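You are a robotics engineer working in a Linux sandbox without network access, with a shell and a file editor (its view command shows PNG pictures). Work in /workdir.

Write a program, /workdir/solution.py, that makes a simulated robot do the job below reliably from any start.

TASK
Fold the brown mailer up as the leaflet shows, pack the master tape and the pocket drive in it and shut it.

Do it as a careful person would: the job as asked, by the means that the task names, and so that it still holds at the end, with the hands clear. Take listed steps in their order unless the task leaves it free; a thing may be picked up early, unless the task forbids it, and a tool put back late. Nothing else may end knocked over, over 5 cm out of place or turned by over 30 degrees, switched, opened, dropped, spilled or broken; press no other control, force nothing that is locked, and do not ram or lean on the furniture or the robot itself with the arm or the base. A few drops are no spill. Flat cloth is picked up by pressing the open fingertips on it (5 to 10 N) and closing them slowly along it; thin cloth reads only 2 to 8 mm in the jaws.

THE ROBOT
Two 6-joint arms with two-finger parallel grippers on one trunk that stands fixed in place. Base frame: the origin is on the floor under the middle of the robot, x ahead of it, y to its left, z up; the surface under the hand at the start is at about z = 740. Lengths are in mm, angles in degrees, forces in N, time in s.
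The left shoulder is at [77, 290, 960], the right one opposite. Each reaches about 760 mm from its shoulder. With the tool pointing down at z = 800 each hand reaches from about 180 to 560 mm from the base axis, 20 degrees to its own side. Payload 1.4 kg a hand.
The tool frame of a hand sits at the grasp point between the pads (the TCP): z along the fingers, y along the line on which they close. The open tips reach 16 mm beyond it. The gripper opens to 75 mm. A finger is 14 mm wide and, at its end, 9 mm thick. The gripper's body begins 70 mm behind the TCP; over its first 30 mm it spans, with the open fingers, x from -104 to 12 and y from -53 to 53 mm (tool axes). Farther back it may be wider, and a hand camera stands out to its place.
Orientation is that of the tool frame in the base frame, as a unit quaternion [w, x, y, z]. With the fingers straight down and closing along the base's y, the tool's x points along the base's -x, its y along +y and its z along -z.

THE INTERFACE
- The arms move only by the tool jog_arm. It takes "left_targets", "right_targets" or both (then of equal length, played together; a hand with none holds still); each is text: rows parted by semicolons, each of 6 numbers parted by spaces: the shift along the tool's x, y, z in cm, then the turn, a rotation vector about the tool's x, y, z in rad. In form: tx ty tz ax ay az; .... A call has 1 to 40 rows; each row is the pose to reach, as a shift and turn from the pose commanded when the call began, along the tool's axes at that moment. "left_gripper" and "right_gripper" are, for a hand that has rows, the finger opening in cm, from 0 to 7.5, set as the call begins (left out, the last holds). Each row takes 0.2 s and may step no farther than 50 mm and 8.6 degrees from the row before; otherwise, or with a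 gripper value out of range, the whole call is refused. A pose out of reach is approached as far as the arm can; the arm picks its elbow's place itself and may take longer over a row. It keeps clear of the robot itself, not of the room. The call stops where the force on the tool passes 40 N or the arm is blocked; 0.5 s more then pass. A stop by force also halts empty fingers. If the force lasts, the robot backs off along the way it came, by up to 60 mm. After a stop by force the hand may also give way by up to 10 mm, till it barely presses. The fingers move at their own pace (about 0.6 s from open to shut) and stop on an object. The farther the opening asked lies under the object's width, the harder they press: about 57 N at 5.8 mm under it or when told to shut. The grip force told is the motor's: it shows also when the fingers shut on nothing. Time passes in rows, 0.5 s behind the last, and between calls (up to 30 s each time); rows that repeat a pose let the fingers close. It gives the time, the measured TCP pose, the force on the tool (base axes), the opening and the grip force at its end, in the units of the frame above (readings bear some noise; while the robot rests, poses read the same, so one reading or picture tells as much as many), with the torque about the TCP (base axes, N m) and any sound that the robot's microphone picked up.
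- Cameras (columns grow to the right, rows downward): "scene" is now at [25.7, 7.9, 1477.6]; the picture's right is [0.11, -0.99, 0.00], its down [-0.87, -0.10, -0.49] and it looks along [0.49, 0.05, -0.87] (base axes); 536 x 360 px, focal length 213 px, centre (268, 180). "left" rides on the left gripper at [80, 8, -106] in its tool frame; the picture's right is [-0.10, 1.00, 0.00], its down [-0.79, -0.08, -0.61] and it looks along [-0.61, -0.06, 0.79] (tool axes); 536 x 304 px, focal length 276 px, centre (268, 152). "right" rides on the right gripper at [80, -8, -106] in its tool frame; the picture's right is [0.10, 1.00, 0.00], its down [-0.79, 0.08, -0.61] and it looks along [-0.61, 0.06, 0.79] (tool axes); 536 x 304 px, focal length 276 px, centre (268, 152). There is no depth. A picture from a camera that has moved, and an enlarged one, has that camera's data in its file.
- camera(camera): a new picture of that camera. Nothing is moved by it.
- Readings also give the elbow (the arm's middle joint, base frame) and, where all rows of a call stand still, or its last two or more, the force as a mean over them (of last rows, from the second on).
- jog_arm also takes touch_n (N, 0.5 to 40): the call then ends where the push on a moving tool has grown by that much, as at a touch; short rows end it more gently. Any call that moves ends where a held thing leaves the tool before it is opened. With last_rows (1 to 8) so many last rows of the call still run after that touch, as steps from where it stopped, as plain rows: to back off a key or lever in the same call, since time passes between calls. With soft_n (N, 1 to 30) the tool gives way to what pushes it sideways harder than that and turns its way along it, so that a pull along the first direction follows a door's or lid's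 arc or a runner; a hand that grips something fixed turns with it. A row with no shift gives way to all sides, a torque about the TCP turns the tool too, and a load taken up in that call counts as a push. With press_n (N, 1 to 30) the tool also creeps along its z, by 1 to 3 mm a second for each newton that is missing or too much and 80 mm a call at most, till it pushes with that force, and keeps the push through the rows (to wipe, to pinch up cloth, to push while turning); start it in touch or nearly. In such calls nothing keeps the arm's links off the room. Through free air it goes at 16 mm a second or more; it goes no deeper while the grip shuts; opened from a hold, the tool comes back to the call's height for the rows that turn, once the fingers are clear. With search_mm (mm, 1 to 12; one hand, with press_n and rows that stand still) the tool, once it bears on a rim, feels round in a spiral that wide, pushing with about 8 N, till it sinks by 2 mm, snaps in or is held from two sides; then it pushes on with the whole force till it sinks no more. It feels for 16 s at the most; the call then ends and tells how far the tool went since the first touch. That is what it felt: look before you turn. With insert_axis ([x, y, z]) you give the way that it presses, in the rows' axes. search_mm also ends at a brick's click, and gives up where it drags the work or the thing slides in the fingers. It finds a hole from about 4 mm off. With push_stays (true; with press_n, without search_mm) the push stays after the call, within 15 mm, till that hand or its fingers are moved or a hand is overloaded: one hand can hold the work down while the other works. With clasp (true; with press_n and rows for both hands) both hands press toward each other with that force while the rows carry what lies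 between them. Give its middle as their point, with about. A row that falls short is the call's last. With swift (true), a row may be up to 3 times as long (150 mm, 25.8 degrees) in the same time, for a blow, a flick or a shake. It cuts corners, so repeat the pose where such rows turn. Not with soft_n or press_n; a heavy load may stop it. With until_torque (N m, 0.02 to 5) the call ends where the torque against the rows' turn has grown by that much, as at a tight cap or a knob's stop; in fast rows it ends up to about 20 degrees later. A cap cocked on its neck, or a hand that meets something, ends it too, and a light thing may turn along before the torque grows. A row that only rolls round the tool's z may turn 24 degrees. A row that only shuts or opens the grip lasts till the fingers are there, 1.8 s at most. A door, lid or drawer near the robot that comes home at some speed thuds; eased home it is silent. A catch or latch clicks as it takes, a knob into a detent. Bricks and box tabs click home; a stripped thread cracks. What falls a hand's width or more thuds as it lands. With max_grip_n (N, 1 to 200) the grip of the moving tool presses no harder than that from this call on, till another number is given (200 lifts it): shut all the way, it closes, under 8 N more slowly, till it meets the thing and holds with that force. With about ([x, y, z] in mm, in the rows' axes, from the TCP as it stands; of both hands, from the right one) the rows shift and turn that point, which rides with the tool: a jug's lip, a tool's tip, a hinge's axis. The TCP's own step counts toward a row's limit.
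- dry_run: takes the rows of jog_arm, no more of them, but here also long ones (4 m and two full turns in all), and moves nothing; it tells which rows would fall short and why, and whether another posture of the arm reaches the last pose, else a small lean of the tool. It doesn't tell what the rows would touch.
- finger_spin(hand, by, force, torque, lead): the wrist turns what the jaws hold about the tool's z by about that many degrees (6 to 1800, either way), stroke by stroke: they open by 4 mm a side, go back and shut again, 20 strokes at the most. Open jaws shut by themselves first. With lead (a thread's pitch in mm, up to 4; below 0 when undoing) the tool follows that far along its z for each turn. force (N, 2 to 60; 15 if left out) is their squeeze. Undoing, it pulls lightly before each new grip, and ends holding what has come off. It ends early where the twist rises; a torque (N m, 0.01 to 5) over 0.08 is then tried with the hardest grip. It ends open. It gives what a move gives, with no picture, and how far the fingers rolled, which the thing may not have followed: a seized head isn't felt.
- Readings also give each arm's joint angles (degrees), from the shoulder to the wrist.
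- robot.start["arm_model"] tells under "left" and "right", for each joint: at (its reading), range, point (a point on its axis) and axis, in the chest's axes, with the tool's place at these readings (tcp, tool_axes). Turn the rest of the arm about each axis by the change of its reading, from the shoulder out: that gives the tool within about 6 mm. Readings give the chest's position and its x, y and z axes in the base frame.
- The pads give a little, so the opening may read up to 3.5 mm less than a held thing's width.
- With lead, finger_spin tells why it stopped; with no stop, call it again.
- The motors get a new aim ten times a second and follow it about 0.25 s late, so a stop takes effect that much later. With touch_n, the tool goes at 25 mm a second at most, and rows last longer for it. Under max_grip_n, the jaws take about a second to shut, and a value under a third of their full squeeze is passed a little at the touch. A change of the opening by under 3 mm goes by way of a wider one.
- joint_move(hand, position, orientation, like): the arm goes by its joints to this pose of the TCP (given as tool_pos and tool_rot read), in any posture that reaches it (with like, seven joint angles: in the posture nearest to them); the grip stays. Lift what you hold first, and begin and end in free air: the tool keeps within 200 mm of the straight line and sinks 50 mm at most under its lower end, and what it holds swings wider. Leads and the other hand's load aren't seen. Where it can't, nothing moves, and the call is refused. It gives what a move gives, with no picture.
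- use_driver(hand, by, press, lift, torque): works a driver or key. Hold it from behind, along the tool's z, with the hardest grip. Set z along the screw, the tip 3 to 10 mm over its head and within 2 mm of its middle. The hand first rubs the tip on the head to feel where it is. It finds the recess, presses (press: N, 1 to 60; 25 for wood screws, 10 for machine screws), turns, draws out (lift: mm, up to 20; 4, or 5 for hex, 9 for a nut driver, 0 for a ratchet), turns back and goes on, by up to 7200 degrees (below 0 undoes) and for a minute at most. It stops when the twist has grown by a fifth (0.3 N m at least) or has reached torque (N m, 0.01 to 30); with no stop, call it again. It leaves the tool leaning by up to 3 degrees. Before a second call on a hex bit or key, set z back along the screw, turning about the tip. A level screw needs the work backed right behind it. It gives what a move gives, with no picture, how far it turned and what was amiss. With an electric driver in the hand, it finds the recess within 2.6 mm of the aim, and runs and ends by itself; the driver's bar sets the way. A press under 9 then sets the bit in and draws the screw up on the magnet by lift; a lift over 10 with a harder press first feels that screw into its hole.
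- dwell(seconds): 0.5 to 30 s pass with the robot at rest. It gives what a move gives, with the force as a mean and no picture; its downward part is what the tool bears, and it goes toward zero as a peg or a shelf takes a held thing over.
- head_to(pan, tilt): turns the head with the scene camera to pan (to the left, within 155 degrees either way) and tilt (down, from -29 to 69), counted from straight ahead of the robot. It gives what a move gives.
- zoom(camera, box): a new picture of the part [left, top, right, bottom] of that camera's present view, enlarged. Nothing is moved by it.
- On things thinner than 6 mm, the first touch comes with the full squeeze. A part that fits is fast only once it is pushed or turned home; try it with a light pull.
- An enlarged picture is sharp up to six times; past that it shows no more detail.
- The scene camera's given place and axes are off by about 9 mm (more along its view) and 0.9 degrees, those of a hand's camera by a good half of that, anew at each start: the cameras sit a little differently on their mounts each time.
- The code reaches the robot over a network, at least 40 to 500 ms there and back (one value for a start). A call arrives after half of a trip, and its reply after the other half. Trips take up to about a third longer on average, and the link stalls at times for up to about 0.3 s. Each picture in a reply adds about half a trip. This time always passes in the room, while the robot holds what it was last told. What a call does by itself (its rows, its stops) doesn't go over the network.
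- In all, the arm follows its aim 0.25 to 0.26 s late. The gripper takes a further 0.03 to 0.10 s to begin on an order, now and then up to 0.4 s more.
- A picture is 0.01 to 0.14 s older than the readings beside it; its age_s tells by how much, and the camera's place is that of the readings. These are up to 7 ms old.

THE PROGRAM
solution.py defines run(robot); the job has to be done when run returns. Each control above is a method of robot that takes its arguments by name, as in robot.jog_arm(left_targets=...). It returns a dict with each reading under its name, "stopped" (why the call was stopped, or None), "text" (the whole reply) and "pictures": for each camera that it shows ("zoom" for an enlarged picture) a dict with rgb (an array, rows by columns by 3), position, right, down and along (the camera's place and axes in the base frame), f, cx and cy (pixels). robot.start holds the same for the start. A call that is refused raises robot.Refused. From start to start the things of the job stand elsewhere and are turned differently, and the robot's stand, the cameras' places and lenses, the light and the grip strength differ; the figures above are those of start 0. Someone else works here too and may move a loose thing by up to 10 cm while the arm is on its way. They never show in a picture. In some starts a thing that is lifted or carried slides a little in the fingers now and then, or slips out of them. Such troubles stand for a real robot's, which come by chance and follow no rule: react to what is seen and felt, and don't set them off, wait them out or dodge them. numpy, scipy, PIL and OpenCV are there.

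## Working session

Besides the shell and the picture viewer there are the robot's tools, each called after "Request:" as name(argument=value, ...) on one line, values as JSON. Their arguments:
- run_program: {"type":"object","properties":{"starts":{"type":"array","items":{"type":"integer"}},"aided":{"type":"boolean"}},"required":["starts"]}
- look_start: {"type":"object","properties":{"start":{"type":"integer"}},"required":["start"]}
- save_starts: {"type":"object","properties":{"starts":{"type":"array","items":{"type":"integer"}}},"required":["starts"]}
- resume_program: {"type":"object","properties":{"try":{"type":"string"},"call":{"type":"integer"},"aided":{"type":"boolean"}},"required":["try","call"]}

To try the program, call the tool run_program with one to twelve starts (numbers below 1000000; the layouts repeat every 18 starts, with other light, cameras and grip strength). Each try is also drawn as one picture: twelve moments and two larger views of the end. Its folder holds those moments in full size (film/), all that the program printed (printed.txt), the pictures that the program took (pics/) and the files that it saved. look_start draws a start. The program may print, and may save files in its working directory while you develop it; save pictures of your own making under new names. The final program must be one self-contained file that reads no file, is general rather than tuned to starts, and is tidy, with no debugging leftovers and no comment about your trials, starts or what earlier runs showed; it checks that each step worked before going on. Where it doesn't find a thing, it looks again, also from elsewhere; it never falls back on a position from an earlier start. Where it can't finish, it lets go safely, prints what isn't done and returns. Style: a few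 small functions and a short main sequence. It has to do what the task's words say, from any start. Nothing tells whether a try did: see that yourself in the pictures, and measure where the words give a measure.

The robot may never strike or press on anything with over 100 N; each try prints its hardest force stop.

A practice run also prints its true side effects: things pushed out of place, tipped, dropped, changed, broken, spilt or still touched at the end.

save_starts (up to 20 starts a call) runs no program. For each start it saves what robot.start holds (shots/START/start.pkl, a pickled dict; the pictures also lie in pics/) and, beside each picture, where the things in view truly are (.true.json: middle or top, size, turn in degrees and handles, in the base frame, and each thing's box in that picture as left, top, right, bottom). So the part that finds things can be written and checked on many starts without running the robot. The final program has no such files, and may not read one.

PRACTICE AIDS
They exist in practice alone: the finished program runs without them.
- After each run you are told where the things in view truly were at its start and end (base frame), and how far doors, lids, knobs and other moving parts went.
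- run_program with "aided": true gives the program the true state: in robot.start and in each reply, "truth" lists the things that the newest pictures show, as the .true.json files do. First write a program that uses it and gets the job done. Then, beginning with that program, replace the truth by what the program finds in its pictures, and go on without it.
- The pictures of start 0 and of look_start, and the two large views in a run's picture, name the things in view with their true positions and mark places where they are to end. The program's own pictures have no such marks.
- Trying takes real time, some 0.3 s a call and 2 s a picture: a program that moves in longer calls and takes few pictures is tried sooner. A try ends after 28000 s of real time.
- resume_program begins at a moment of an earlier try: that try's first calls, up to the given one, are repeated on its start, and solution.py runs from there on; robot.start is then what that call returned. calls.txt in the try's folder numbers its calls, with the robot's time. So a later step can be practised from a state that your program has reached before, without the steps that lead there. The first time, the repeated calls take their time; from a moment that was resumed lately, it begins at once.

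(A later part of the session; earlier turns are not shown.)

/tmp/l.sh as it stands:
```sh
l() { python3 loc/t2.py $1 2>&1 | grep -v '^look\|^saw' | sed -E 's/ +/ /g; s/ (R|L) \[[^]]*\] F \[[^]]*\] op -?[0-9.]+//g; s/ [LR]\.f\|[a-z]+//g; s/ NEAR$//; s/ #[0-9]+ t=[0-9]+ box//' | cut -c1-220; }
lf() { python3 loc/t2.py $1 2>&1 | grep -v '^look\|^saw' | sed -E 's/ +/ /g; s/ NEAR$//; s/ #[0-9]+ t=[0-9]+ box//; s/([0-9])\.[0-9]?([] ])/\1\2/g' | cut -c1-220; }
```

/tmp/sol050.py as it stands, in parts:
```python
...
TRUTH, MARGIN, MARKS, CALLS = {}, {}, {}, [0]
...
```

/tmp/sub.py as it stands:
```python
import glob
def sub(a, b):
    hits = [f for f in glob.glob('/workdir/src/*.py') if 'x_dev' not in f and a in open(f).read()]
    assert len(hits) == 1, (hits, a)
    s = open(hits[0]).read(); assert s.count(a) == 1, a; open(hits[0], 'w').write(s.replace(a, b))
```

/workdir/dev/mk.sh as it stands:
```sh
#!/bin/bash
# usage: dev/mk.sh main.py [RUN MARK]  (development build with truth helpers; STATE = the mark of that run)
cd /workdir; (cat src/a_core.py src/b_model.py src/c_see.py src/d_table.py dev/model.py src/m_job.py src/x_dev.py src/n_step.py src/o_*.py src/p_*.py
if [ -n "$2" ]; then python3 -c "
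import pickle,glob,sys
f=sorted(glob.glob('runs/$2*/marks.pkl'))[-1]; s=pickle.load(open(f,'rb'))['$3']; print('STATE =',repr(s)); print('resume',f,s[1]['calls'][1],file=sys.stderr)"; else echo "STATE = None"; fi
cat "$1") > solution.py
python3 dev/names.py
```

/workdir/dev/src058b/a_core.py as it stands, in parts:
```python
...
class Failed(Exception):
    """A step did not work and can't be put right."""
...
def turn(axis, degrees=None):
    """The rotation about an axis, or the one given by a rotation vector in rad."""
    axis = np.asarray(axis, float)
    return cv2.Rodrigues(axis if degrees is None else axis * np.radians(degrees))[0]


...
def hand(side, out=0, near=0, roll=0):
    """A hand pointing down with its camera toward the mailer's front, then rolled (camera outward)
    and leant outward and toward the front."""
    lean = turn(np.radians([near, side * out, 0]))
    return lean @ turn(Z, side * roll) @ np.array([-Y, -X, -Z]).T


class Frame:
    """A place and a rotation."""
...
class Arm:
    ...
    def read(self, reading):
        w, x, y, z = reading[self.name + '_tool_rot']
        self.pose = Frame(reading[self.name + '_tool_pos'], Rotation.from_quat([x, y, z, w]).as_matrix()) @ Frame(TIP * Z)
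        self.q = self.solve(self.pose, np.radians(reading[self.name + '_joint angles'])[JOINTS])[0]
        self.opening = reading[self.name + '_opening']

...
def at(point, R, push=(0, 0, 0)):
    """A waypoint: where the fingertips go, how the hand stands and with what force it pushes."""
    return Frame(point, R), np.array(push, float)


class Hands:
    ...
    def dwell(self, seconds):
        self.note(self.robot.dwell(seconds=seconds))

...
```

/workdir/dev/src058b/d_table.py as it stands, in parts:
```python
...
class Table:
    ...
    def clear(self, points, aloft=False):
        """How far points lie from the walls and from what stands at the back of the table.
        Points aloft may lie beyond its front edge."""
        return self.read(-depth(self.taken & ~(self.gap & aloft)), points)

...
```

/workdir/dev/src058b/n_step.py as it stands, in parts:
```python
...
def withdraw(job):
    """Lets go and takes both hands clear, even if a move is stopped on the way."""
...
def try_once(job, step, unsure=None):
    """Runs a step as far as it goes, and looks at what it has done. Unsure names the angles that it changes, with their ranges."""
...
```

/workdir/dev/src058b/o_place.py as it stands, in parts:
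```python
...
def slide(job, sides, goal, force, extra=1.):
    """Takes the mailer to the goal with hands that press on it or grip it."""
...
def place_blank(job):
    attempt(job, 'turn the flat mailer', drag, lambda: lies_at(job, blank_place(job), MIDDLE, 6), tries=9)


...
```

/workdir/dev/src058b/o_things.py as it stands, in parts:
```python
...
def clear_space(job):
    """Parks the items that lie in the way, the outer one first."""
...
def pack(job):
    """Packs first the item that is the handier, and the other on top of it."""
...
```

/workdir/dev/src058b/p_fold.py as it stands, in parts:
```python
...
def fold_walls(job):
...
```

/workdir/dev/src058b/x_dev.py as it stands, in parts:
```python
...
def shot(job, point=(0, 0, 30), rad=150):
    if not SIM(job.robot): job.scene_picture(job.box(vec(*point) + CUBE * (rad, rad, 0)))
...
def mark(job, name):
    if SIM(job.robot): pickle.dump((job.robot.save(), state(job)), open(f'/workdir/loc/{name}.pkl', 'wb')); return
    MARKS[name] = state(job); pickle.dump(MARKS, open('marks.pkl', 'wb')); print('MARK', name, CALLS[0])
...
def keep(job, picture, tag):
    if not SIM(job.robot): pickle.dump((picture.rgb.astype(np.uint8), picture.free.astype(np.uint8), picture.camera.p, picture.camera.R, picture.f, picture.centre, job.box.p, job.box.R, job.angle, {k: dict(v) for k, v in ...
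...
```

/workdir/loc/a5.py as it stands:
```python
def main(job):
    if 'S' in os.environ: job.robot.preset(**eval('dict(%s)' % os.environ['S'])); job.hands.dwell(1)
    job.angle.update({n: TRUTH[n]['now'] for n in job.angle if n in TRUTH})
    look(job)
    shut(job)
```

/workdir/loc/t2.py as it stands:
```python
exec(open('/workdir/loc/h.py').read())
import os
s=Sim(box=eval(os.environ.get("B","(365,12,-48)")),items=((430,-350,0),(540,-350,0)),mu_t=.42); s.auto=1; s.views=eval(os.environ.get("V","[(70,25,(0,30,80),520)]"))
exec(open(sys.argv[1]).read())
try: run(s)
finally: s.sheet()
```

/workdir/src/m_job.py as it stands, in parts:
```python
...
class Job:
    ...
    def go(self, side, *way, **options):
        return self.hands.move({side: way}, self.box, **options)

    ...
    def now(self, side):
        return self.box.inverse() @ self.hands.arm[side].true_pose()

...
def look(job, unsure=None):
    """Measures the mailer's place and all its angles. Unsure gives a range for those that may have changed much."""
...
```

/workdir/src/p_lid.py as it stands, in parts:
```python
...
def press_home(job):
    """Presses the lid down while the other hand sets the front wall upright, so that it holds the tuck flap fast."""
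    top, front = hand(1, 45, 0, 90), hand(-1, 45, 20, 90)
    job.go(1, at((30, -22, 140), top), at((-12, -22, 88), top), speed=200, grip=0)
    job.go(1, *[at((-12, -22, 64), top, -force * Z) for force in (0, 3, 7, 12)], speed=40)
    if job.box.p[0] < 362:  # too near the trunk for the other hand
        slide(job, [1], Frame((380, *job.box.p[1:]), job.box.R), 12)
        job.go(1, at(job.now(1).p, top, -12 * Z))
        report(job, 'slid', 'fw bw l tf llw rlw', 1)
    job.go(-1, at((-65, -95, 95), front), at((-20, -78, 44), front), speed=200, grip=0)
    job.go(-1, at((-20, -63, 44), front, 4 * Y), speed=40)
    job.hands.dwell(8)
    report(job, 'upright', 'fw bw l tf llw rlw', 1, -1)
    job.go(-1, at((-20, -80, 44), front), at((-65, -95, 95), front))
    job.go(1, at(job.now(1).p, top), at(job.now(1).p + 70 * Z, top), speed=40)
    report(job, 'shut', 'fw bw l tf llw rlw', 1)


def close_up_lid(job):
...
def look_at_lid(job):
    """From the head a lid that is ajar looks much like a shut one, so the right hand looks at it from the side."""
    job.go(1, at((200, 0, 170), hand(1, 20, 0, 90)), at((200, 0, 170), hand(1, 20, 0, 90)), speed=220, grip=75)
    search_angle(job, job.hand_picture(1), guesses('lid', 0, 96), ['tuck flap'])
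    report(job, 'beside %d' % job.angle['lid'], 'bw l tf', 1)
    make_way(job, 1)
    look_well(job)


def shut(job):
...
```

```bash
cd /workdir; echo "def search_angle(job, *a): pass" >> loc/h.py; . /tmp/l.sh; time M=wings lf loc/a5.py | cut -c1-170
```

```text
push 1 [383 21 742] -88/0 bw=85 l=4 tf=98 R [ 20 57 158] F [-0 0 -3] op 54 NEAR R.f|tf
push 2 [383 21 742] -88/0 bw=85 l=5 tf=116 R [ 19 54 141] F [-1 0 -5] op 54 NEAR R.f|tf
straddle [383 22 742] -88/0 bw=84 l=4 tf=124 R [ 19 51 143] F [-1 1 -5] op 32 NEAR R.f|l R.f|tf
free [383 22 742] -88/0 bw=84 l=4 tf=124 llw=95 rlw=90 R [ 19 51 143] F [ 0 0 -7] op 32 NEAR R.f|l R.f|tf
lid 24 [383 22 742] -88/0 fw=86 bw=91 l=17 tf=124 llw=95 rlw=90 R [ 19 17 136] F [-0 0 -7 ] op 32 NEAR R.f|l R.f|tf
lid 48 [383 22 742] -88/0 fw=86 bw=91 l=41 tf=124 llw=95 rlw=90 R [ 19 -10 116] F [-1 1 -5] op 32 NEAR R.f|l R.f|tf
lid 58 [383 22 742] -88/0 fw=86 bw=91 l=51 tf=124 llw=95 rlw=90 R [ 19 -19 104 ] F [-2 2 -5] op 32 NEAR R.f|l R.f|tf
lid 70 [384 22 742] -88/0 fw=86 bw=91 l=64 tf=124 llw=95 rlw=90 R [ 18 -25 88] F [-1 2 -4] op 32 NEAR R.f|l R.f|tf
firm [384 22 742] -88/0 fw=86 bw=91 l=64 tf=123 llw=95 rlw=90 R [ 18 -26 87] F [ 0 -0 -4] op 32 NEAR R.f|l R.f|tf
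open [386 21 742] -87/0 fw=84 bw=88 l=68 tf=97 llw=95 rlw=90 R [ 20 -30 84] F [ 1 -1 -3] op 48 NEAR R.f|fw R.f|l R.f|tf
home [382 16 742] -87/0 fw=84 bw=91 l=92 tf=88 llw=95 rlw=90 R [ 25 -42 70] F [ 1 -1 -6] op 48 NEAR R.f|l R.f|tf
tucked [382 16 742] -87/0 fw=84 bw=91 l=92 tf=88 llw=95 rlw=90 R [ 26 -44 136 ] F [ 1 -0 1] op 48 NEAR R.f|l
beside 91 [382 16 742] -87/0 bw=91 l=91 tf=88 R [202 -3 170] F [ 0 0 -0] op 75.0
upright [382 16 742] -87/0 fw=91 bw=89 l=93 tf=86 llw=95 rlw=90 R [ -9 -19 65] F [ -1 0 -13] op -0 L [-18 -60 49] F [ 3 5 -5] op -0 NEAR L.f|fw L.f|tf R.f|l
shut [382 16 742] -87/0 fw=89 bw=89 l=93 tf=86 llw=95 rlw=90 R [ -8 -20 130] F [ 1 -0 2] op -0 NEAR L.f|fw L.f|tf R.f|l
beside 93 [382 16 742] -87/0 bw=89 l=93 tf=87 R [201 -3 170] F [ 0 0 -0] op 75.0
DONE
real	0m25.701s
user	0m25.567s
sys	0m0.190s
```

```bash
cd /workdir; cat > loc/a30.py <<'EOF'
def main(job):
    job.angle.update({n: TRUTH[n]['now'] for n in job.angle if n in TRUTH})
    look(job)
    try_once(job, tuck_in)
    top = hand(1, 45, 0, 90)
    job.go(1, at((30, -22, 140), top), at((-12, -22, 88), top), speed=200, grip=0)
    job.go(1, *[at((-12, -22, 64), top, -force * Z) for force in (0, 3, 7, 12)], speed=40)
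    slide(job, [1], Frame((315, 0, 740), turn(Z, -78)), 12)
    withdraw(job); look(job); report(job, 'moved', 'fw bw l')
    shut(job)
EOF
cat > loc/a31.py <<'EOF'
_report, ABORT = report, [os.environ['A']]
def report(job, tag, *a):
    _report(job, tag, *a)
    if tag in ABORT: ABORT.clear(); raise Failed('test')
def main(job):
    job.angle.update({n: TRUTH[n]['now'] for n in job.angle if n in TRUTH})
    look(job)
    shut(job)
EOF
. /tmp/l.sh; (M=wings lf loc/a30.py | cut -c1-170 | tail -8 > /tmp/o1 & A='lid 48' M=wings lf loc/a31.py | cut -c1-170 | tail -n +6 > /tmp/o2; wait); cat /tmp/o1 /tmp/o2;  A='open' M=wings lf loc/a31.py | cut -c1-170 | tail -n +10
```

```text
home [382 16 742] -87/0 fw=84 bw=91 l=92 tf=88 llw=95 rlw=90 R [ 25 -42 70] F [ 1 -1 -6] op 48 NEAR R.f|l R.f|tf
tucked [382 16 742] -87/0 fw=84 bw=91 l=92 tf=88 llw=95 rlw=90 R [ 26 -44 136 ] F [ 1 -0 1] op 48 NEAR R.f|l
moved [334 0 742] -85/0 fw=84 bw=91 l=91 NEAR R.f|l
slid [365 -3 742] -84/0 fw=84 bw=83 l=99 tf=80 llw=95 rlw=90 R [ -7 -27 65] F [ -0 0 -12] op -0 NEAR R.f|l
upright [371 -5 742] -85/0 fw=91 bw=85 l=98 tf=82 llw=95 rlw=90 R [ -4 -22 65] F [ -0 -0 -12] op -0 L [-21 -70 42] F [ 3 6 -4] op -0 NEAR L.body|plate:22 L.f|fw R.f|l
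shut [371 -5 742] -86/0 fw=88 bw=85 l=96 tf=83 llw=95 rlw=90 R [ -5 -25 130] F [ 1 -0 2] op -0 NEAR L.f|fw R.f|l
beside 96 [371 -5 742] -86/0 bw=85 l=96 tf=83 R [201 -4 170] F [ 0 0 -0] op 75.0
DONE
lid 48 [383 22 742] -88/0 fw=86 bw=91 l=41 tf=124 llw=95 rlw=90 R [ 19 -10 116] F [-1 1 -5] op 32 NEAR R.f|l R.f|tf
Setback: test
FAILED test [383 22 742] -88/0 R [ 19 -10 116] F [-1 1 -5] op 32 L [-251 -65 187] F [-0 -0 1] op 52.0
beside 11 [383 -10 742] -88/0 bw=87 l=12 tf=74 R [201 -4 170] F [ 0 0 -0] op 75 NEAR R.f|l R.f|tf
push 1 [383 -10 742] -88/0 bw=86 l=17 tf=99 R [ 20 29 146] F [-0 1 -2] op 54 NEAR R.f|tf
push 2 [384 -9 742] -88/0 bw=84 l=23 tf=114 R [ 19 28 127] F [-0 2 -3] op 54 NEAR R.f|tf
straddle [384 -9 742] -88/0 bw=84 l=19 tf=141 R [ 18 36 126] F [-0 0 -3] op 32 NEAR R.f|l R.f|tf
free [384 -9 742] -88/0 bw=84 l=18 tf=141 llw=95 rlw=90 R [ 18 36 126] F [ 0 -1 -7] op 32 NEAR R.f|l R.f|tf
lid 24 [384 -9 742] -88/0 fw=86 bw=87 l=23 tf=141 llw=95 rlw=90 R [ 19 25 122] F [-0 0 -6] op 32 NEAR R.f|l R.f|tf
lid 48 [384 -9 742] -88/0 fw=86 bw=91 l=41 tf=141 llw=95 rlw=90 R [ 19 -0 106] F [-1 1 -5] op 32 NEAR R.f|l R.f|tf
lid 58 [384 -9 742] -88/0 fw=86 bw=91 l=51 tf=141 llw=95 rlw=90 R [19 -6 97] F [-1 2 -5] op 32 NEAR R.f|l R.f|tf
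lid 70 [384 -9 742] -88/0 fw=86 bw=91 l=62 tf=141 llw=95 rlw=90 R [ 19 -12 85] F [-3 3 -6 ] op 32 NEAR R.f|l R.f|tf
firm [384 -9 742] -88/0 fw=86 bw=91 l=62 tf=141 llw=95 rlw=90 R [ 19 -12 85] F [ 0 -0 -4] op 32 NEAR R.f|l R.f|tf
open [385 -9 742] -88/0 fw=86 bw=91 l=67 tf=114 llw=95 rlw=90 R [ 19 -20 78] F [-0 0 -6] op 48 NEAR R.f|fw R.f|l R.f|tf
home [385 -11 742] -88/0 fw=84 bw=91 l=92 tf=88 llw=95 rlw=90 R [ 21 -24 70] F [ 2 -2 -5] op 48 NEAR R.f|fw R.f|l R.f|tf
tucked [384 -11 742] -88/0 fw=84 bw=91 l=80 tf=96 llw=95 rlw=90 R [ 21 -25 136] F [ 1 -0 1] op 48 NEAR R.f|l R.f|tf
beside 79 [384 -11 742] -88/0 bw=90 l=79 tf=96 R [201 -4 170] F [ 0 0 -0] op 75.0
upright [385 -11 742] -88/0 fw=91 bw=89 l=93 tf=86 llw=94 rlw=90 R [-11 -19 65] F [ -0 0 -12] op -0 L [-18 -60 49] F [ 3 5 -4] op -0 NEAR L.f|fw L.f|tf R.f|l
shut [384 -11 742] -88/0 fw=84 bw=90 l=79 tf=96 llw=94 rlw=90 R [-10 -21 130] F [ 1 -0 1] op -0 NEAR L.f|fw L.f|tf R.f|l
beside 78 [384 -11 742] -88/0 bw=89 l=79 tf=96 R [201 -4 170] F [ 0 0 -0] op 75.0
upright [384 -11 742] -88/0 fw=91 bw=89 l=93 tf=86 llw=94 rlw=90 R [-11 -21 65] F [ -0 0 -13] op -0 L [-18 -60 49] F [ 3 5 -4] op -0 NEAR L.f|fw L.f|tf R.f|l
shut [384 -11 742] -88/0 fw=84 bw=89 l=79 tf=96 llw=94 rlw=90 R [-10 -22 131 ] F [ 1 -0 1] op -0 NEAR L.f|fw L.f|tf R.f|l
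beside 78 [384 -11 742] -88/0 bw=89 l=78 tf=96 R [201 -4 170] F [ 0 0 -0] op 75.0
upright [384 -11 742] -88/0 fw=91 bw=89 l=93 tf=86 llw=94 rlw=90 R [-11 -21 65] F [ -0 0 -13] op -0 L [-18 -60 49] F [ 3 5 -4] op -0 NEAR L.f|fw L.f|tf R.f|l
shut [385 -11 742] -88/0 fw=84 bw=89 l=79 tf=96 llw=94 rlw=90 R [-10 -22 131] F [ 1 -0 1] op -0 NEAR L.f|fw L.f|tf R.f|l
beside 52 [384 -11 742] -88/0 bw=86 l=52 tf=86 R [201 -4 170] F [ 0 0 -0] op 75.0
push 1 [370 -14 742] -85/0 bw=84 l=58 tf=100 R [ 19 -23 133 ] F [-2 5 -4] op 54 NEAR L.f|bw L.f|l R.f|tf
push 2 [370 -14 744] -85/2 bw=84 l=74 tf=109 R [ 19 -23 103] F [-2 6 -3] op 54 NEAR L.f|bw L.f|l R.f|tf
straddle [371 -15 747] -85/6 bw=84 l=75 tf=114 R [ 19 -25 103] F [-2 7 -3] op 32 NEAR L.f|bw L.f|l R.f|tf
free [380 -12 742] -84/0 bw=84 l=68 tf=91 llw=94 rlw=90 R [ 18 -31 101] F [-0 0 -3 ] op 32 NEAR L.f|bw L.f|l R.f|l R.f|tf
lid 24 [380 -12 742] -84/0 fw=84 bw=84 l=68 tf=91 llw=94 rlw=90 R [ 18 -31 101] F [-0 0 -3 ] op 32.0
lid 48 [380 -12 742] -84/0 fw=84 bw=84 l=68 tf=91 llw=94 rlw=90 R [ 18 -31 101] F [-0 0 -3 ] op 32.0
lid 58 [380 -12 742] -84/0 fw=84 bw=84 l=68 tf=91 llw=94 rlw=90 R [ 18 -31 101] F [-0 0 -3 ] op 32.0
lid 70 [380 -13 742] -84/0 fw=84 bw=84 l=76 tf=92 llw=94 rlw=90 R [ 19 -36 88] F [-2 1 -4] op 32 NEAR R.f|l R.f|tf
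firm [379 -14 742] -84/0 fw=84 bw=86 l=80 tf=92 llw=94 rlw=90 R [ 21 -41 82] F [-0 -0 -3] op 32 NEAR R.f|l R.f|tf
open [379 -14 742] -84/0 fw=84 bw=89 l=84 tf=93 llw=94 rlw=90 R [ 22 -53 68] F [ 1 -0 -2] op 48 NEAR R.f|l
home [378 -15 742] -84/0 fw=84 bw=91 l=92 tf=88 llw=94 rlw=90 R [ 22 -54 70] F [ -1 -0 -11] op 47 NEAR R.f|l
tucked [378 -15 742] -84/0 fw=84 bw=91 l=82 tf=95 llw=94 rlw=90 R [ 23 -56 136] F [ 1 -0 1] op 48 NEAR R.f|l
beside 81 [378 -15 742] -84/0 bw=91 l=82 tf=95 R [201 -3 170] F [ 0 0 -0] op 75.0
upright [378 -15 742] -84/0 fw=91 bw=90 l=93 tf=87 llw=94 rlw=89 R [-11 -19 65] F [ -0 0 -13 ] op -0 L [-19 -60 49] F [ 3 5 -4] op -0 NEAR L.body|plate:20 L.f|fw L.f|tf R
shut [378 -15 742] -84/0 fw=84 bw=90 l=80 tf=95 llw=94 rlw=89 R [-10 -20 130] F [ 1 -0 1] op -0 NEAR L.body|plate:24 L.f|fw L.f|tf R.f|l
beside 80 [378 -15 742] -84/0 bw=90 l=80 tf=96 R [201 -3 170] F [ 0 0 -0] op 75.0
upright [378 -15 742] -84/0 fw=91 bw=89 l=93 tf=86 llw=94 rlw=89 R [-11 -21 65] F [ -0 0 -13] op -0 L [-19 -60 49] F [ 3 5 -4] op -0 NEAR L.body|plate:20 L.f|fw L.f|tf R.
shut [378 -15 742] -84/0 fw=84 bw=89 l=79 tf=96 llw=94 rlw=89 R [-10 -22 131] F [ 1 -0 1] op -0 NEAR L.body|plate:24 L.f|fw L.f|tf R.f|l
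beside 52 [378 -15 742] -84/0 bw=86 l=52 tf=86 R [201 -3 170] F [ 0 0 -0] op 75.0
GAVE UP Failed could not press the lid home
open [386 21 742] -87/0 fw=84 bw=88 l=68 tf=97 llw=95 rlw=90 R [ 20 -30 84] F [ 1 -1 -3] op 48 NEAR R.f|fw R.f|l R.f|tf
Setback: test
FAILED test [386 21 742] -87/0 R [ 20 -30 84] F [ 1 -1 -3] op 48 L [-251 -65 187] F [-0 -0 1] op 52.0
beside 32 [379 -14 742] -87/0 bw=88 l=32 tf=72 R [201 -4 170] F [ 0 0 -0] op 75 NEAR R.f|l R.f|rlw R.f|tf
push 1 [371 -16 742] -86/0 bw=87 l=31 tf=93 R [ 18 1 151] F [-0 2 -3] op 54 NEAR L.body|l:13 L.body|llw:14 L.f|bw L.f|l R.f|tf
push 2 [371 -16 742] -86/0 bw=84 l=42 tf=113 R [ 18 3 129] F [-1 4 -4] op 54 NEAR L.f|bw L.f|l R.f|tf
straddle [371 -16 742] -86/1 bw=84 l=41 tf=120 R [ 17 -0 129] F [-1 5 -4] op 32 NEAR L.f|bw L.f|l R.f|l R.f|tf
free [374 -15 742] -86/0 bw=84 l=42 tf=105 llw=95 rlw=90 R [ 16 -6 130 ] F [-0 -0 -4 ] op 32 NEAR L.f|bw L.f|l R.f|l R.f|tf
lid 24 [374 -15 742] -86/0 fw=84 bw=84 l=42 tf=105 llw=95 rlw=90 R [ 16 -6 130 ] F [-0 -0 -4 ] op 32.4
lid 48 [374 -16 742] -86/0 fw=84 bw=86 l=54 tf=98 llw=95 rlw=90 R [ 17 -22 117] F [-0 1 -3] op 32 NEAR R.f|l R.f|tf
lid 58 [374 -16 742] -86/0 fw=84 bw=88 l=62 tf=97 llw=95 rlw=90 R [ 17 -33 103] F [-0 1 -3] op 32 NEAR R.f|l R.f|tf
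lid 70 [374 -16 742] -86/0 fw=84 bw=88 l=72 tf=97 llw=95 rlw=90 R [ 17 -40 87 ] F [-2 3 -5] op 32 NEAR R.f|l R.f|tf
firm [374 -16 742] -86/0 fw=84 bw=89 l=72 tf=97 llw=95 rlw=90 R [ 18 -40 86] F [ 0 -0 -4] op 32 NEAR R.f|l R.f|tf
open [374 -16 742] -86/0 fw=84 bw=88 l=79 tf=95 llw=95 rlw=90 R [ 18 -49 76] F [ 2 -0 -2] op 48 NEAR R.f|l
home [372 -20 742] -85/0 fw=84 bw=91 l=92 tf=88 llw=95 rlw=90 R [ 21 -55 70] F [ 0 -1 -7] op 47 NEAR R.f|l
tucked [372 -20 742] -85/0 fw=84 bw=91 l=92 tf=88 llw=95 rlw=90 R [ 22 -56 136] F [ 1 -0 1] op 48 NEAR R.f|l
beside 91 [372 -20 742] -85/0 bw=91 l=92 tf=88 R [201 -4 170] F [ 0 0 -0] op 75.0
upright [372 -20 742] -85/0 fw=91 bw=89 l=93 tf=86 llw=94 rlw=90 R [ -9 -19 65] F [ -1 0 -13] op -0 L [-19 -60 49] F [ 3 5 -4] op -0 GUARD 24 Lplate/body NEAR L.body|plat
shut [372 -20 742] -85/0 fw=89 bw=89 l=93 tf=86 llw=94 rlw=90 R [ -8 -21 130] F [ 1 -0 2] op -0 GUARD 24 Lplate/body NEAR L.body|plate:20 L.f|fw L.f|tf R.f|l
beside 93 [372 -20 742] -85/0 bw=89 l=93 tf=87 R [201 -4 170] F [ 0 0 -0] op 75.0
DONE
```

```bash
cd /workdir; cat > /tmp/e3.py <<'EOF'
exec(open('/tmp/sub.py').read())
sub('''    if job.box.p[0] < 362:  # too near the trunk for the other hand
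        slide(job, [1], Frame((380, *job.box.p[1:]), job.box.R), 12)
        job.go(1, at(job.now(1).p, top, -12 * Z))
        report(job, 'slid', 'fw bw l tf llw rlw', 1)
''','')
sub("job.go(1, at((200, 0, 170), hand(1, 20, 0, 90)), at((200, 0, 170), hand(1, 20, 0, 90)), speed=220, grip=75)",
    "job.go(1, *[at((200, 0, 170), hand(1, 20, 0, 90))] * 3, speed=220, grip=75)")
EOF
python3 /tmp/e3.py
cat > dev/m18.py <<'EOF'
_report, ABORT = report, []
def report(job, tag, *a):
    _report(job, tag, *a)
    if tag in ABORT: ABORT.clear(); raise Failed('test')
_search = search_angle
def search_angle(job, picture, choices, unsure):
    _search(job, picture, choices, unsure)
    if unsure == ['tuck flap']: keep(job, picture, 'side')
_shut = shut
def shut(job):
    look_at_lid(job)
    _shut(job)
def main(job):
    if int(job.robot.start['left_tool_pos'][0] * 10) % 3 == 0: ABORT.append('open')
    clear_space(job)
    place_blank(job)
    mark(job, 'placed')
    fold_walls(job)
    pack(job)
    mark(job, 'packed')
    close_up_lid(job)
    job.hands.dwell(10); look(job); report(job, 'end', 'fw bw l tf llw rlw'); shot(job, rad=110)
EOF
dev/mk.sh dev/m18.py; grep -h '^lid 70' runs/05[5-7]_start*/log.txt | sed -E 's/.* tf=([0-9]+).*/\1/' | sort -n | tr '\n' ' '
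```

```text
undefined: none
99 105 107 114 115 115 115 115 115 116 116 116 116 116 116 116 116 116 116 116 116 116 116 116 116 116 116 116 116 116 116 116 116 116 118 128 137 146 
```

Request:
run_program(starts=[1009,1013,1020,1021,1022,1023,1024,1025,1027,1028,1029,1030], aided=true)

```text
start 1009: the program ran to its end; ended at 1262 s after 522 calls; force stops 0; side effects: none; picture: runs/059_start1009/film.png
truly, at the start (base frame, mm): brown mailer middle [296.0, 113.0, 742.0], turned 178.0 degrees; master tape middle [210.0, -247.0, 748.0], turned 146.0 degrees; brown mailer inside top [296.0, 109.0, 743.0], turned 178.0 degrees; pocket drive middle [340.0, -332.0, 748.0], turned -95.0 degrees; green plug middle [323.0, 441.0, 746.0], turned -90.0 degrees; green plug middle [323.0, 483.0, 746.0], turned -90.0 degrees; green synth lead middle [228.0, 462.0, 743.0]; brown mailer tuck flap middle [287.0, -126.0, 742.0], turned to 0.0 degrees (shut 90.0, open 0.0); red plug middle [323.0, 530.0, 746.0], turned -90.0 degrees; red synth lead middle [228.0, 551.0, 743.0]; red plug middle [323.0, 572.0, 746.0], turned -90.0 degrees; brown mailer left lid wing middle [384.0, -53.0, 742.0], turned to -0.0 degrees (shut 90.0, open 0.0); brown mailer lid middle [290.0, -49.0, 742.0], turned to -0.0 degrees (shut 90.0, open 0.0); white plug middle [324.0, 619.0, 746.0], turned -90.0 degrees; brown mailer right lid wing middle [196.0, -46.0, 742.0], turned to 0.0 degrees (shut 90.0, open 0.0); brown mailer front wall middle [299.0, 195.0, 742.0], turned to -0.0 degrees (shut 90.0, open 0.0)
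truly, at the end (base frame, mm): brown mailer middle [445.0, 55.0, 741.0], turned -80.0 degrees; brown mailer left wall top middle [431.0, 134.0, 803.0], turned to 76.9 degrees (shut 90.0, open 0.0); brown mailer left front ear middle [402.0, 129.0, 771.0], turned to 89.8 degrees (shut 90.0, open 0.0); brown mailer left outer wall middle [430.0, 137.0, 772.0], turned to 89.7 degrees (shut 90.0, open 0.0); brown mailer left inner wall middle [431.0, 130.0, 774.0], turned to 102.2 degrees (shut 90.0, open 0.0); brown mailer left lid wing middle [434.0, 122.0, 778.0], turned to 100.3 degrees (shut 90.0, open 0.0); green plug middle [323.0, 441.0, 746.0], turned -90.0 degrees; brown mailer left back ear middle [459.0, 139.0, 770.0], turned to 89.5 degrees (shut 90.0, open 0.0); green plug middle [323.0, 483.0, 746.0], turned -90.0 degrees; green synth lead middle [228.0, 462.0, 743.0]; brown mailer lid middle [445.0, 55.0, 800.0], turned to 91.6 degrees (shut 90.0, open 0.0); brown mailer front wall middle [394.0, 46.0, 772.0], turned to 89.4 degrees (shut 90.0, open 0.0); brown mailer tuck flap middle [397.0, 46.0, 771.0], turned to 88.0 degrees (shut 90.0, open 0.0); brown mailer right wall top middle [458.0, -24.0, 803.0], turned to 77.4 degrees (shut 90.0, open 0.0); brown mailer right front ear middle [430.0, -29.0, 771.0], turned to 89.8 degrees (shut 90.0, open 0.0); red plug middle [323.0, 530.0, 746.0], turned -90.0 degrees
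truly, parts that move: brown mailer tuck flap turns from 90 (shut) to 0 (open) degrees: 0 at the start, -5.5 to 127.6 on the way, 88 at the end; brown mailer left lid wing turns from 90 (shut) to 0 (open) degrees: -0 at the start, -24.3 to 172 on the way, 100.3 at the end; brown mailer lid turns from 90 (shut) to 0 (open) degrees: -0 at the start, -3.1 to 91.6 on the way, 91.6 at the end; brown mailer right lid wing turns from 90 (shut) to 0 (open) degrees: 0 at the start, -0.5 to 172 on the way, 100.3 at the end; brown mailer front wall turns from 90 (shut) to 0 (open) degrees: -0 at the start, -0 to 146.5 on the way, 89.4 at the end; brown mailer left front ear turns from 90 (shut) to 0 (open) degrees: -0 at the start, -22.6 to 169.9 on the way, 89.8 at the end; brown mailer right front ear turns from 90 (shut) to 0 (open) degrees: -0 at the start, -22.6 to 169.3 on the way, 89.8 at the end; brown mailer left outer wall turns from 90 (shut) to 0 (open) degrees: -0 at the start, -0 to 90.9 on the way, 89.7 at the end

start 1013: the program ran to its end; ended at 1144 s after 483 calls; force stops 0; side effects: none; picture: runs/059_start1013/film.png
truly, at the start (base frame, mm): brown mailer middle [426.0, 34.0, 741.0], turned -124.0 degrees; master tape middle [277.0, -155.0, 750.0], turned 156.0 degrees; brown mailer inside top [429.0, 31.0, 743.0], turned -124.0 degrees; pocket drive middle [412.0, -221.0, 748.0], turned 120.0 degrees; brown mailer right inner wall middle [324.0, -115.0, 741.0], turned to -0.0 degrees (shut 90.0, open 0.0); brown mailer right wall top middle [343.0, -88.0, 742.0], turned to -0.0 degrees (shut 90.0, open 0.0); brown mailer right back ear middle [435.0, -96.0, 741.0], turned to 0.0 degrees (shut 90.0, open 0.0); brown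 mailer right outer wall middle [362.0, -60.0, 742.0], turned to 0.0 degrees (shut 90.0, open 0.0); brown mailer right lid wing middle [507.0, -136.0, 741.0], turned to 0.0 degrees (shut 90.0, open 0.0); green synth lead middle [328.0, 512.0, 743.0]; brown mailer right front ear middle [302.0, -5.0, 741.0], turned to -0.0 degrees (shut 90.0, open 0.0); green plug middle [423.0, 491.0, 746.0], turned -90.0 degrees; green plug middle [423.0, 533.0, 746.0], turned -90.0 degrees; red synth lead middle [328.0, 601.0, 743.0]; brown mailer back wall middle [494.0, -13.0, 741.0], turned to -0.0 degrees (shut 90.0, open 0.0); red plug middle [423.0, 580.0, 746.0], turned -90.0 degrees
truly, at the end (base frame, mm): brown mailer middle [298.0, -28.0, 741.0], turned -95.0 degrees; brown mailer inside top [302.0, -28.0, 743.0], turned -95.0 degrees; brown mailer right lid wing middle [291.0, -95.0, 820.0], turned to 100.8 degrees (shut 90.0, open 0.0); brown mailer right wall top middle [291.0, -107.0, 803.0], turned to 80.3 degrees (shut 90.0, open 0.0); brown mailer right outer wall middle [291.0, -111.0, 772.0], turned to 89.6 degrees (shut 90.0, open 0.0); brown mailer right back ear middle [319.0, -110.0, 770.0], turned to 89.5 degrees (shut 90.0, open 0.0); brown mailer right inner wall middle [292.0, -104.0, 774.0], turned to 98.9 degrees (shut 90.0, open 0.0); brown mailer right front ear middle [258.0, -104.0, 773.0], turned to 89.9 degrees (shut 90.0, open 0.0); brown mailer left wall top middle [304.0, 52.0, 803.0], turned to 80.4 degrees (shut 90.0, open 0.0); brown mailer left lid wing middle [302.0, 40.0, 820.0], turned to 101.2 degrees (shut 90.0, open 0.0); brown mailer lid middle [311.0, -29.0, 836.0], turned to 46.7 degrees (shut 90.0, open 0.0); brown mailer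 tuck flap middle [248.0, -23.0, 862.0], turned to 58.5 degrees (shut 90.0, open 0.0); brown mailer left outer wall middle [305.0, 56.0, 772.0], turned to 89.6 degrees (shut 90.0, open 0.0); brown mailer left front ear middle [271.0, 55.0, 773.0], turned to 89.9 degrees (shut 90.0, open 0.0); brown mailer left inner wall middle [304.0, 49.0, 774.0], turned to 98.8 degrees (shut 90.0, open 0.0); brown mailer left back ear middle [333.0, 50.0, 770.0], turned to 89.5 degrees (shut 90.0, open 0.0)
truly, parts that move: brown mailer right inner wall turns from 90 (shut) to 0 (open) degrees: -0 at the start, -0 to 111.8 on the way, 98.9 at the end; brown mailer right wall top turns from 90 (shut) to 0 (open) degrees: -0 at the start, -0.4 to 96.4 on the way, 80.3 at the end; brown mailer right back ear turns from 90 (shut) to 0 (open) degrees: 0 at the start, -0.6 to 142.6 on the way, 89.5 at the end; brown mailer right outer wall turns from 90 (shut) to 0 (open) degrees: 0 at the start, -0.1 to 90.4 on the way, 89.6 at the end; brown mailer right lid wing turns from 90 (shut) to 0 (open) degrees: 0 at the start, -0.9 to 172 on the way, 100.8 at the end; brown mailer right front ear turns from 90 (shut) to 0 (open) degrees: -0 at the start, -17 to 168.9 on the way, 89.9 at the end; brown mailer back wall turns from 90 (shut) to 0 (open) degrees: -0 at the start, -0 to 91.4 on the way, 91.3 at the end; brown mailer left front ear turns from 90 (shut) to 0 (open) degrees: -0 at the start, -17 to 169.1 on the way, 89.9 at the end

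start 1020: the program ran to its end; ended at 1394 s after 638 calls; force stops 0; side effects: mailer on the floor; picture: runs/059_start1020/film.png
truly, at the start (base frame, mm): brown mailer middle [378.0, 2.0, 741.0], turned -80.0 degrees; master tape middle [363.0, -278.0, 748.0], turned -73.0 degrees; brown mailer inside top [382.0, 3.0, 743.0], turned -80.0 degrees; pocket drive middle [552.0, -222.0, 748.0], turned 9.0 degrees; green synth lead middle [378.0, 412.0, 743.0]; red synth lead middle [378.0, 501.0, 743.0]; green plug middle [473.0, 433.0, 746.0], turned -90.0 degrees; red plug middle [473.0, 480.0, 746.0], turned -90.0 degrees; brown mailer right inner wall middle [410.0, -176.0, 741.0], turned to -0.0 degrees (shut 90.0, open 0.0); green plug middle [473.0, 391.0, 746.0], turned -90.0 degrees; brown mailer right front ear middle [317.0, -113.0, 741.0], turned to -0.0 degrees (shut 90.0, open 0.0); brown mailer right wall top middle [404.0, -143.0, 741.0], turned to -0.0 degrees (shut 90.0, open 0.0); red plug middle [473.0, 522.0, 746.0], turned -90.0 degrees; brown mailer right outer wall middle [398.0, -110.0, 741.0], turned to -0.0 degrees (shut 90.0, open 0.0); white plug middle [474.0, 569.0, 746.0], turned -90.0 degrees; brown mailer right back ear middle [475.0, -84.0, 741.0], turned to 0.0 degrees (shut 90.0, open 0.0)
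truly, at the end (base frame, mm): brown mailer middle [275.0, -221.0, 69.0], turned -76.0 degrees; green synth lead middle [378.0, 412.0, 743.0]; green plug middle [473.0, 391.0, 746.0], turned -90.0 degrees; green plug middle [473.0, 433.0, 746.0], turned -90.0 degrees; red synth lead middle [378.0, 501.0, 743.0]; red plug middle [473.0, 480.0, 746.0], turned -90.0 degrees; red plug middle [473.0, 522.0, 746.0], turned -90.0 degrees; white plug middle [474.0, 569.0, 746.0], turned -90.0 degrees
truly, parts that move: brown mailer right inner wall turns from 90 (shut) to 0 (open) degrees: -0 at the start, -0.2 to 110.8 on the way, 99.3 at the end; brown mailer right front ear turns from 90 (shut) to 0 (open) degrees: -0 at the start, -18.9 to 171.7 on the way, 89.5 at the end; brown mailer right wall top turns from 90 (shut) to 0 (open) degrees: -0 at the start, -0.5 to 97.3 on the way, 79.9 at the end; brown mailer right outer wall turns from 90 (shut) to 0 (open) degrees: -0 at the start, -0.1 to 90.4 on the way, 89.6 at the end; brown mailer right back ear turns from 90 (shut) to 0 (open) degrees: 0 at the start, -2.3 to 143 on the way, 89.5 at the end; brown mailer left inner wall turns from 90 (shut) to 0 (open) degrees: -0 at the start, -0 to 111.4 on the way, 98.8 at the end; brown mailer left wall top turns from 90 (shut) to 0 (open) degrees: -0 at the start, -0 to 98 on the way, 80.4 at the end; brown mailer left outer wall turns from 90 (shut) to 0 (open) degrees: -0 at the start, -0 to 90.4 on the way, 89.6 at the end

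start 1021: the program ran to its end; ended at 936 s after 406 calls; force stops 0; side effects: none; picture: runs/059_start1021/film.png
truly, at the start (base frame, mm): brown mailer middle [320.0, -25.0, 741.0], turned -101.0 degrees; master tape middle [331.0, -332.0, 748.0], turned -162.0 degrees; brown mailer inside top [324.0, -26.0, 743.0], turned -101.0 degrees; pocket drive middle [508.0, -202.0, 750.0], turned 137.0 degrees; brown mailer left front ear middle [260.0, 91.0, 741.0], turned to -0.0 degrees (shut 90.0, open 0.0); brown mailer front wall middle [240.0, -10.0, 741.0], turned to 0.0 degrees (shut 90.0, open 0.0); brown mailer right inner wall middle [286.0, -202.0, 741.0], turned to -0.0 degrees (shut 90.0, open 0.0); brown mailer left outer wall middle [341.0, 87.0, 741.0], turned to -0.0 degrees (shut 90.0, open 0.0); brown mailer left wall top middle [348.0, 120.0, 741.0], turned to 0.0 degrees (shut 90.0, open 0.0); brown mailer right wall top middle [292.0, -170.0, 741.0], turned to -0.0 degrees (shut 90.0, open 0.0); brown mailer left inner wall middle [354.0, 153.0, 741.0], turned to 0.0 degrees (shut 90.0, open 0.0); brown mailer right outer wall middle [299.0, -137.0, 741.0], turned to -0.0 degrees (shut 90.0, open 0.0); brown mailer left back ear middle [418.0, 61.0, 741.0], turned to 0.0 degrees (shut 90.0, open 0.0); brown mailer back wall middle [401.0, -40.0, 742.0], turned to 0.0 degrees (shut 90.0, open 0.0); brown mailer right front ear middle [222.0, -110.0, 741.0], turned to -0.0 degrees (shut 90.0, open 0.0); brown mailer right back ear middle [380.0, -141.0, 742.0], turned to -0.0 degrees (shut 90.0, open 0.0)
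truly, at the end (base frame, mm): brown mailer middle [392.0, 22.0, 741.0], turned -90.0 degrees; brown mailer inside top [396.0, 22.0, 743.0], turned -90.0 degrees; pocket drive middle [396.0, 21.0, 768.0], turned -89.0 degrees; brown mailer left wall top middle [392.0, 102.0, 803.0], turned to 80.1 degrees (shut 90.0, open 0.0); brown mailer left front ear middle [363.0, 101.0, 771.0], turned to 89.5 degrees (shut 90.0, open 0.0); brown mailer left outer wall middle [392.0, 105.0, 772.0], turned to 89.6 degrees (shut 90.0, open 0.0); brown mailer left inner wall middle [392.0, 98.0, 774.0], turned to 99.1 degrees (shut 90.0, open 0.0); brown mailer left lid wing middle [394.0, 89.0, 778.0], turned to 102.2 degrees (shut 90.0, open 0.0); brown mailer left back ear middle [420.0, 102.0, 770.0], turned to 89.5 degrees (shut 90.0, open 0.0); brown mailer right wall top middle [393.0, -59.0, 803.0], turned to 80.9 degrees (shut 90.0, open 0.0); green synth lead middle [328.0, 462.0, 743.0]; brown mailer right front ear middle [364.0, -59.0, 771.0], turned to 89.5 degrees (shut 90.0, open 0.0); green plug middle [423.0, 441.0, 746.0], turned -90.0 degrees; brown mailer right outer wall middle [393.0, -62.0, 772.0], turned to 89.6 degrees (shut 90.0, open 0.0); brown mailer right inner wall middle [393.0, -55.0, 774.0], turned to 98.3 degrees (shut 90.0, open 0.0); brown mailer right lid wing middle [395.0, -46.0, 778.0], turned to 100.5 degrees (shut 90.0, open 0.0)
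truly, parts that move: brown mailer left front ear turns from 90 (shut) to 0 (open) degrees: -0 at the start, -21.3 to 170.2 on the way, 89.5 at the end; brown mailer front wall turns from 90 (shut) to 0 (open) degrees: 0 at the start, 0 to 145.9 on the way, 89.9 at the end; brown mailer right inner wall turns from 90 (shut) to 0 (open) degrees: -0 at the start, -0.1 to 112.2 on the way, 98.3 at the end; brown mailer left outer wall turns from 90 (shut) to 0 (open) degrees: -0 at the start, -0 to 90.4 on the way, 89.6 at the end; brown mailer left wall top turns from 90 (shut) to 0 (open) degrees: 0 at the start, 0 to 96.9 on the way, 80.1 at the end; brown mailer right wall top turns from 90 (shut) to 0 (open) degrees: -0 at the start, -0.4 to 97.6 on the way, 80.9 at the end; brown mailer left inner wall turns from 90 (shut) to 0 (open) degrees: 0 at the start, 0 to 111.8 on the way, 99.1 at the end; brown mailer right outer wall turns from 90 (shut) to 0 (open) degrees: -0 at the start, -0.1 to 90.4 on the way, 89.6 at the end

start 1022: the program ran to its end; ended at 1051 s after 451 calls; force stops 0; side effects: none; picture: runs/059_start1022/film.png
truly, at the start (base frame, mm): brown mailer middle [364.0, 100.0, 742.0], turned 28.0 degrees; master tape middle [298.0, -122.0, 748.0], turned 127.0 degrees; brown mailer inside top [362.0, 104.0, 743.0], turned 28.0 degrees; pocket drive middle [498.0, -187.0, 748.0], turned 101.0 degrees; brown mailer back wall middle [326.0, 173.0, 742.0], turned to -0.1 degrees (shut 90.0, open 0.0); brown mailer left outer wall middle [262.0, 48.0, 742.0], turned to -0.0 degrees (shut 90.0, open 0.0); brown mailer left back ear middle [235.0, 124.0, 742.0], turned to -0.0 degrees (shut 90.0, open 0.0); brown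 mailer left wall top middle [232.0, 32.0, 742.0], turned to -0.0 degrees (shut 90.0, open 0.0); brown mailer front wall middle [401.0, 28.0, 742.0], turned to -0.0 degrees (shut 90.0, open 0.0); brown mailer left front ear middle [310.0, -18.0, 742.0], turned to -0.0 degrees (shut 90.0, open 0.0); brown mailer left inner wall middle [203.0, 17.0, 742.0], turned to -0.0 degrees (shut 90.0, open 0.0); brown mailer lid middle [288.0, 244.0, 742.0], turned to -0.0 degrees (shut 90.0, open 0.0); brown mailer left lid wing middle [205.0, 201.0, 742.0], turned to -0.0 degrees (shut 90.0, open 0.0); brown mailer right back ear middle [417.0, 219.0, 742.0], turned to -0.0 degrees (shut 90.0, open 0.0); brown mailer right outer wall middle [465.0, 153.0, 742.0], turned to -0.0 degrees (shut 90.0, open 0.0); brown mailer right front ear middle [492.0, 76.0, 742.0], turned to -0.0 degrees (shut 90.0, open 0.0)
truly, at the end (base frame, mm): brown mailer middle [405.0, 25.0, 741.0], turned -88.0 degrees; brown mailer inside top [409.0, 25.0, 743.0], turned -88.0 degrees; brown mailer left wall top middle [402.0, 105.0, 803.0], turned to 80.8 degrees (shut 90.0, open 0.0); brown mailer left front ear middle [372.0, 104.0, 771.0], turned to 89.8 degrees (shut 90.0, open 0.0); brown mailer left outer wall middle [402.0, 108.0, 772.0], turned to 89.6 degrees (shut 90.0, open 0.0); brown mailer left inner wall middle [402.0, 101.0, 774.0], turned to 98.4 degrees (shut 90.0, open 0.0); brown mailer left lid wing middle [404.0, 93.0, 778.0], turned to 100.8 degrees (shut 90.0, open 0.0); brown mailer left back ear middle [430.0, 106.0, 770.0], turned to 89.5 degrees (shut 90.0, open 0.0); brown mailer right wall top middle [408.0, -55.0, 803.0], turned to 78.0 degrees (shut 90.0, open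 0.0); brown mailer right outer wall middle [408.0, -58.0, 772.0], turned to 89.7 degrees (shut 90.0, open 0.0); brown mailer right inner wall middle [408.0, -51.0, 774.0], turned to 101.2 degrees (shut 90.0, open 0.0); brown mailer right lid wing middle [409.0, -43.0, 778.0], turned to 99.8 degrees (shut 90.0, open 0.0); brown mailer right back ear middle [436.0, -54.0, 770.0], turned to 89.5 degrees (shut 90.0, open 0.0); brown mailer lid middle [405.0, 25.0, 800.0], turned to 91.6 degrees (shut 90.0, open 0.0); green synth lead middle [328.0, 512.0, 743.0]; green plug middle [423.0, 491.0, 746.0], turned -90.0 degrees
truly, parts that move: brown mailer back wall turns from 90 (shut) to 0 (open) degrees: -0.1 at the start, -0.1 to 91.3 on the way, 91 at the end; brown mailer left outer wall turns from 90 (shut) to 0 (open) degrees: -0 at the start, -0.1 to 90.4 on the way, 89.6 at the end; brown mailer left back ear turns from 90 (shut) to 0 (open) degrees: -0 at the start, -0 to 146.7 on the way, 89.5 at the end; brown mailer left wall top turns from 90 (shut) to 0 (open) degrees: -0 at the start, -0 to 97.8 on the way, 80.8 at the end; brown mailer front wall turns from 90 (shut) to 0 (open) degrees: -0 at the start, -0 to 145.9 on the way, 89.4 at the end; brown mailer left front ear turns from 90 (shut) to 0 (open) degrees: -0 at the start, -21.1 to 168.4 on the way, 89.8 at the end; brown mailer left inner wall turns from 90 (shut) to 0 (open) degrees: -0 at the start, -0 to 111.7 on the way, 98.4 at the end; brown mailer lid turns from 90 (shut) to 0 (open) degrees: -0 at the start, -4.3 to 91.7 on the way, 91.6 at the end

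start 1023: the program ran to its end; ended at 1281 s after 494 calls; force stops 0; side effects: mailer on the floor; picture: runs/059_start1023/film.png
truly, at the start (base frame, mm): brown mailer middle [367.0, 123.0, 742.0], turned -22.0 degrees; master tape middle [579.0, -128.0, 748.0], turned 136.0 degrees; brown mailer inside top [369.0, 127.0, 743.0], turned -22.0 degrees; pocket drive middle [557.0, 59.0, 751.0], turned -160.0 degrees; brown mailer back wall middle [398.0, 199.0, 741.0], turned to 0.0 degrees (shut 90.0, open 0.0); brown mailer left back ear middle [302.0, 236.0, 741.0], turned to 0.0 degrees (shut 90.0, open 0.0); brown mailer left outer wall middle [262.0, 165.0, 742.0], turned to -0.0 degrees (shut 90.0, open 0.0); brown mailer left wall top middle [230.0, 178.0, 741.0], turned to -0.0 degrees (shut 90.0, open 0.0); brown mailer left lid wing middle [340.0, 309.0, 741.0], turned to 0.0 degrees (shut 90.0, open 0.0); brown mailer lid middle [428.0, 274.0, 741.0], turned to -0.0 degrees (shut 90.0, open 0.0); brown mailer front wall middle [337.0, 47.0, 742.0], turned to -0.0 degrees (shut 90.0, open 0.0); brown mailer left front ear middle [242.0, 86.0, 742.0], turned to -0.0 degrees (shut 90.0, open 0.0); brown mailer left inner wall middle [199.0, 190.0, 741.0], turned to -0.0 degrees (shut 90.0, open 0.0); brown mailer right back ear middle [492.0, 160.0, 741.0], turned to 0.0 degrees (shut 90.0, open 0.0); brown mailer right outer wall middle [473.0, 81.0, 742.0], turned to 0.0 degrees (shut 90.0, open 0.0); brown mailer right lid wing middle [515.0, 239.0, 741.0], turned to 0.0 degrees (shut 90.0, open 0.0)
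truly, at the end (base frame, mm): brown mailer middle [394.0, -148.0, 93.0], turned -59.0 degrees; master tape middle [466.0, -206.0, 30.0], turned -47.0 degrees; brown mailer inside top [391.0, -152.0, 93.0], turned -59.0 degrees; pocket drive middle [447.0, -212.0, 15.0], turned -43.0 degrees; mailer leaflet middle [584.0, 437.0, 873.0], turned -44.0 degrees; red plug middle [1.0, 527.0, 746.0], turned -45.0 degrees
truly, parts that move: brown mailer back wall turns from 90 (shut) to 0 (open) degrees: 0 at the start, -0.4 to 91.3 on the way, 91.3 at the end; brown mailer left back ear turns from 90 (shut) to 0 (open) degrees: 0 at the start, -1.4 to 148.7 on the way, 89.5 at the end; brown mailer left outer wall turns from 90 (shut) to 0 (open) degrees: -0 at the start, -0 to 90.4 on the way, 89.6 at the end; brown mailer left wall top turns from 90 (shut) to 0 (open) degrees: -0 at the start, -0 to 98.9 on the way, 81 at the end; brown mailer left lid wing turns from 90 (shut) to 0 (open) degrees: 0 at the start, -22.5 to 172 on the way, 101.3 at the end; brown mailer lid turns from 90 (shut) to 0 (open) degrees: -0 at the start, -4.1 to 80.9 on the way, 80.9 at the end; brown mailer front wall turns from 90 (shut) to 0 (open) degrees: -0 at the start, -0 to 145.3 on the way, 82.1 at the end; brown mailer left front ear turns from 90 (shut) to 0 (open) degrees: -0 at the start, -19.7 to 169.8 on the way, 89.9 at the end

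start 1024: the program ran to its end; ended at 930 s after 414 calls; force stops 0; side effects: none; picture: runs/059_start1024/film.png
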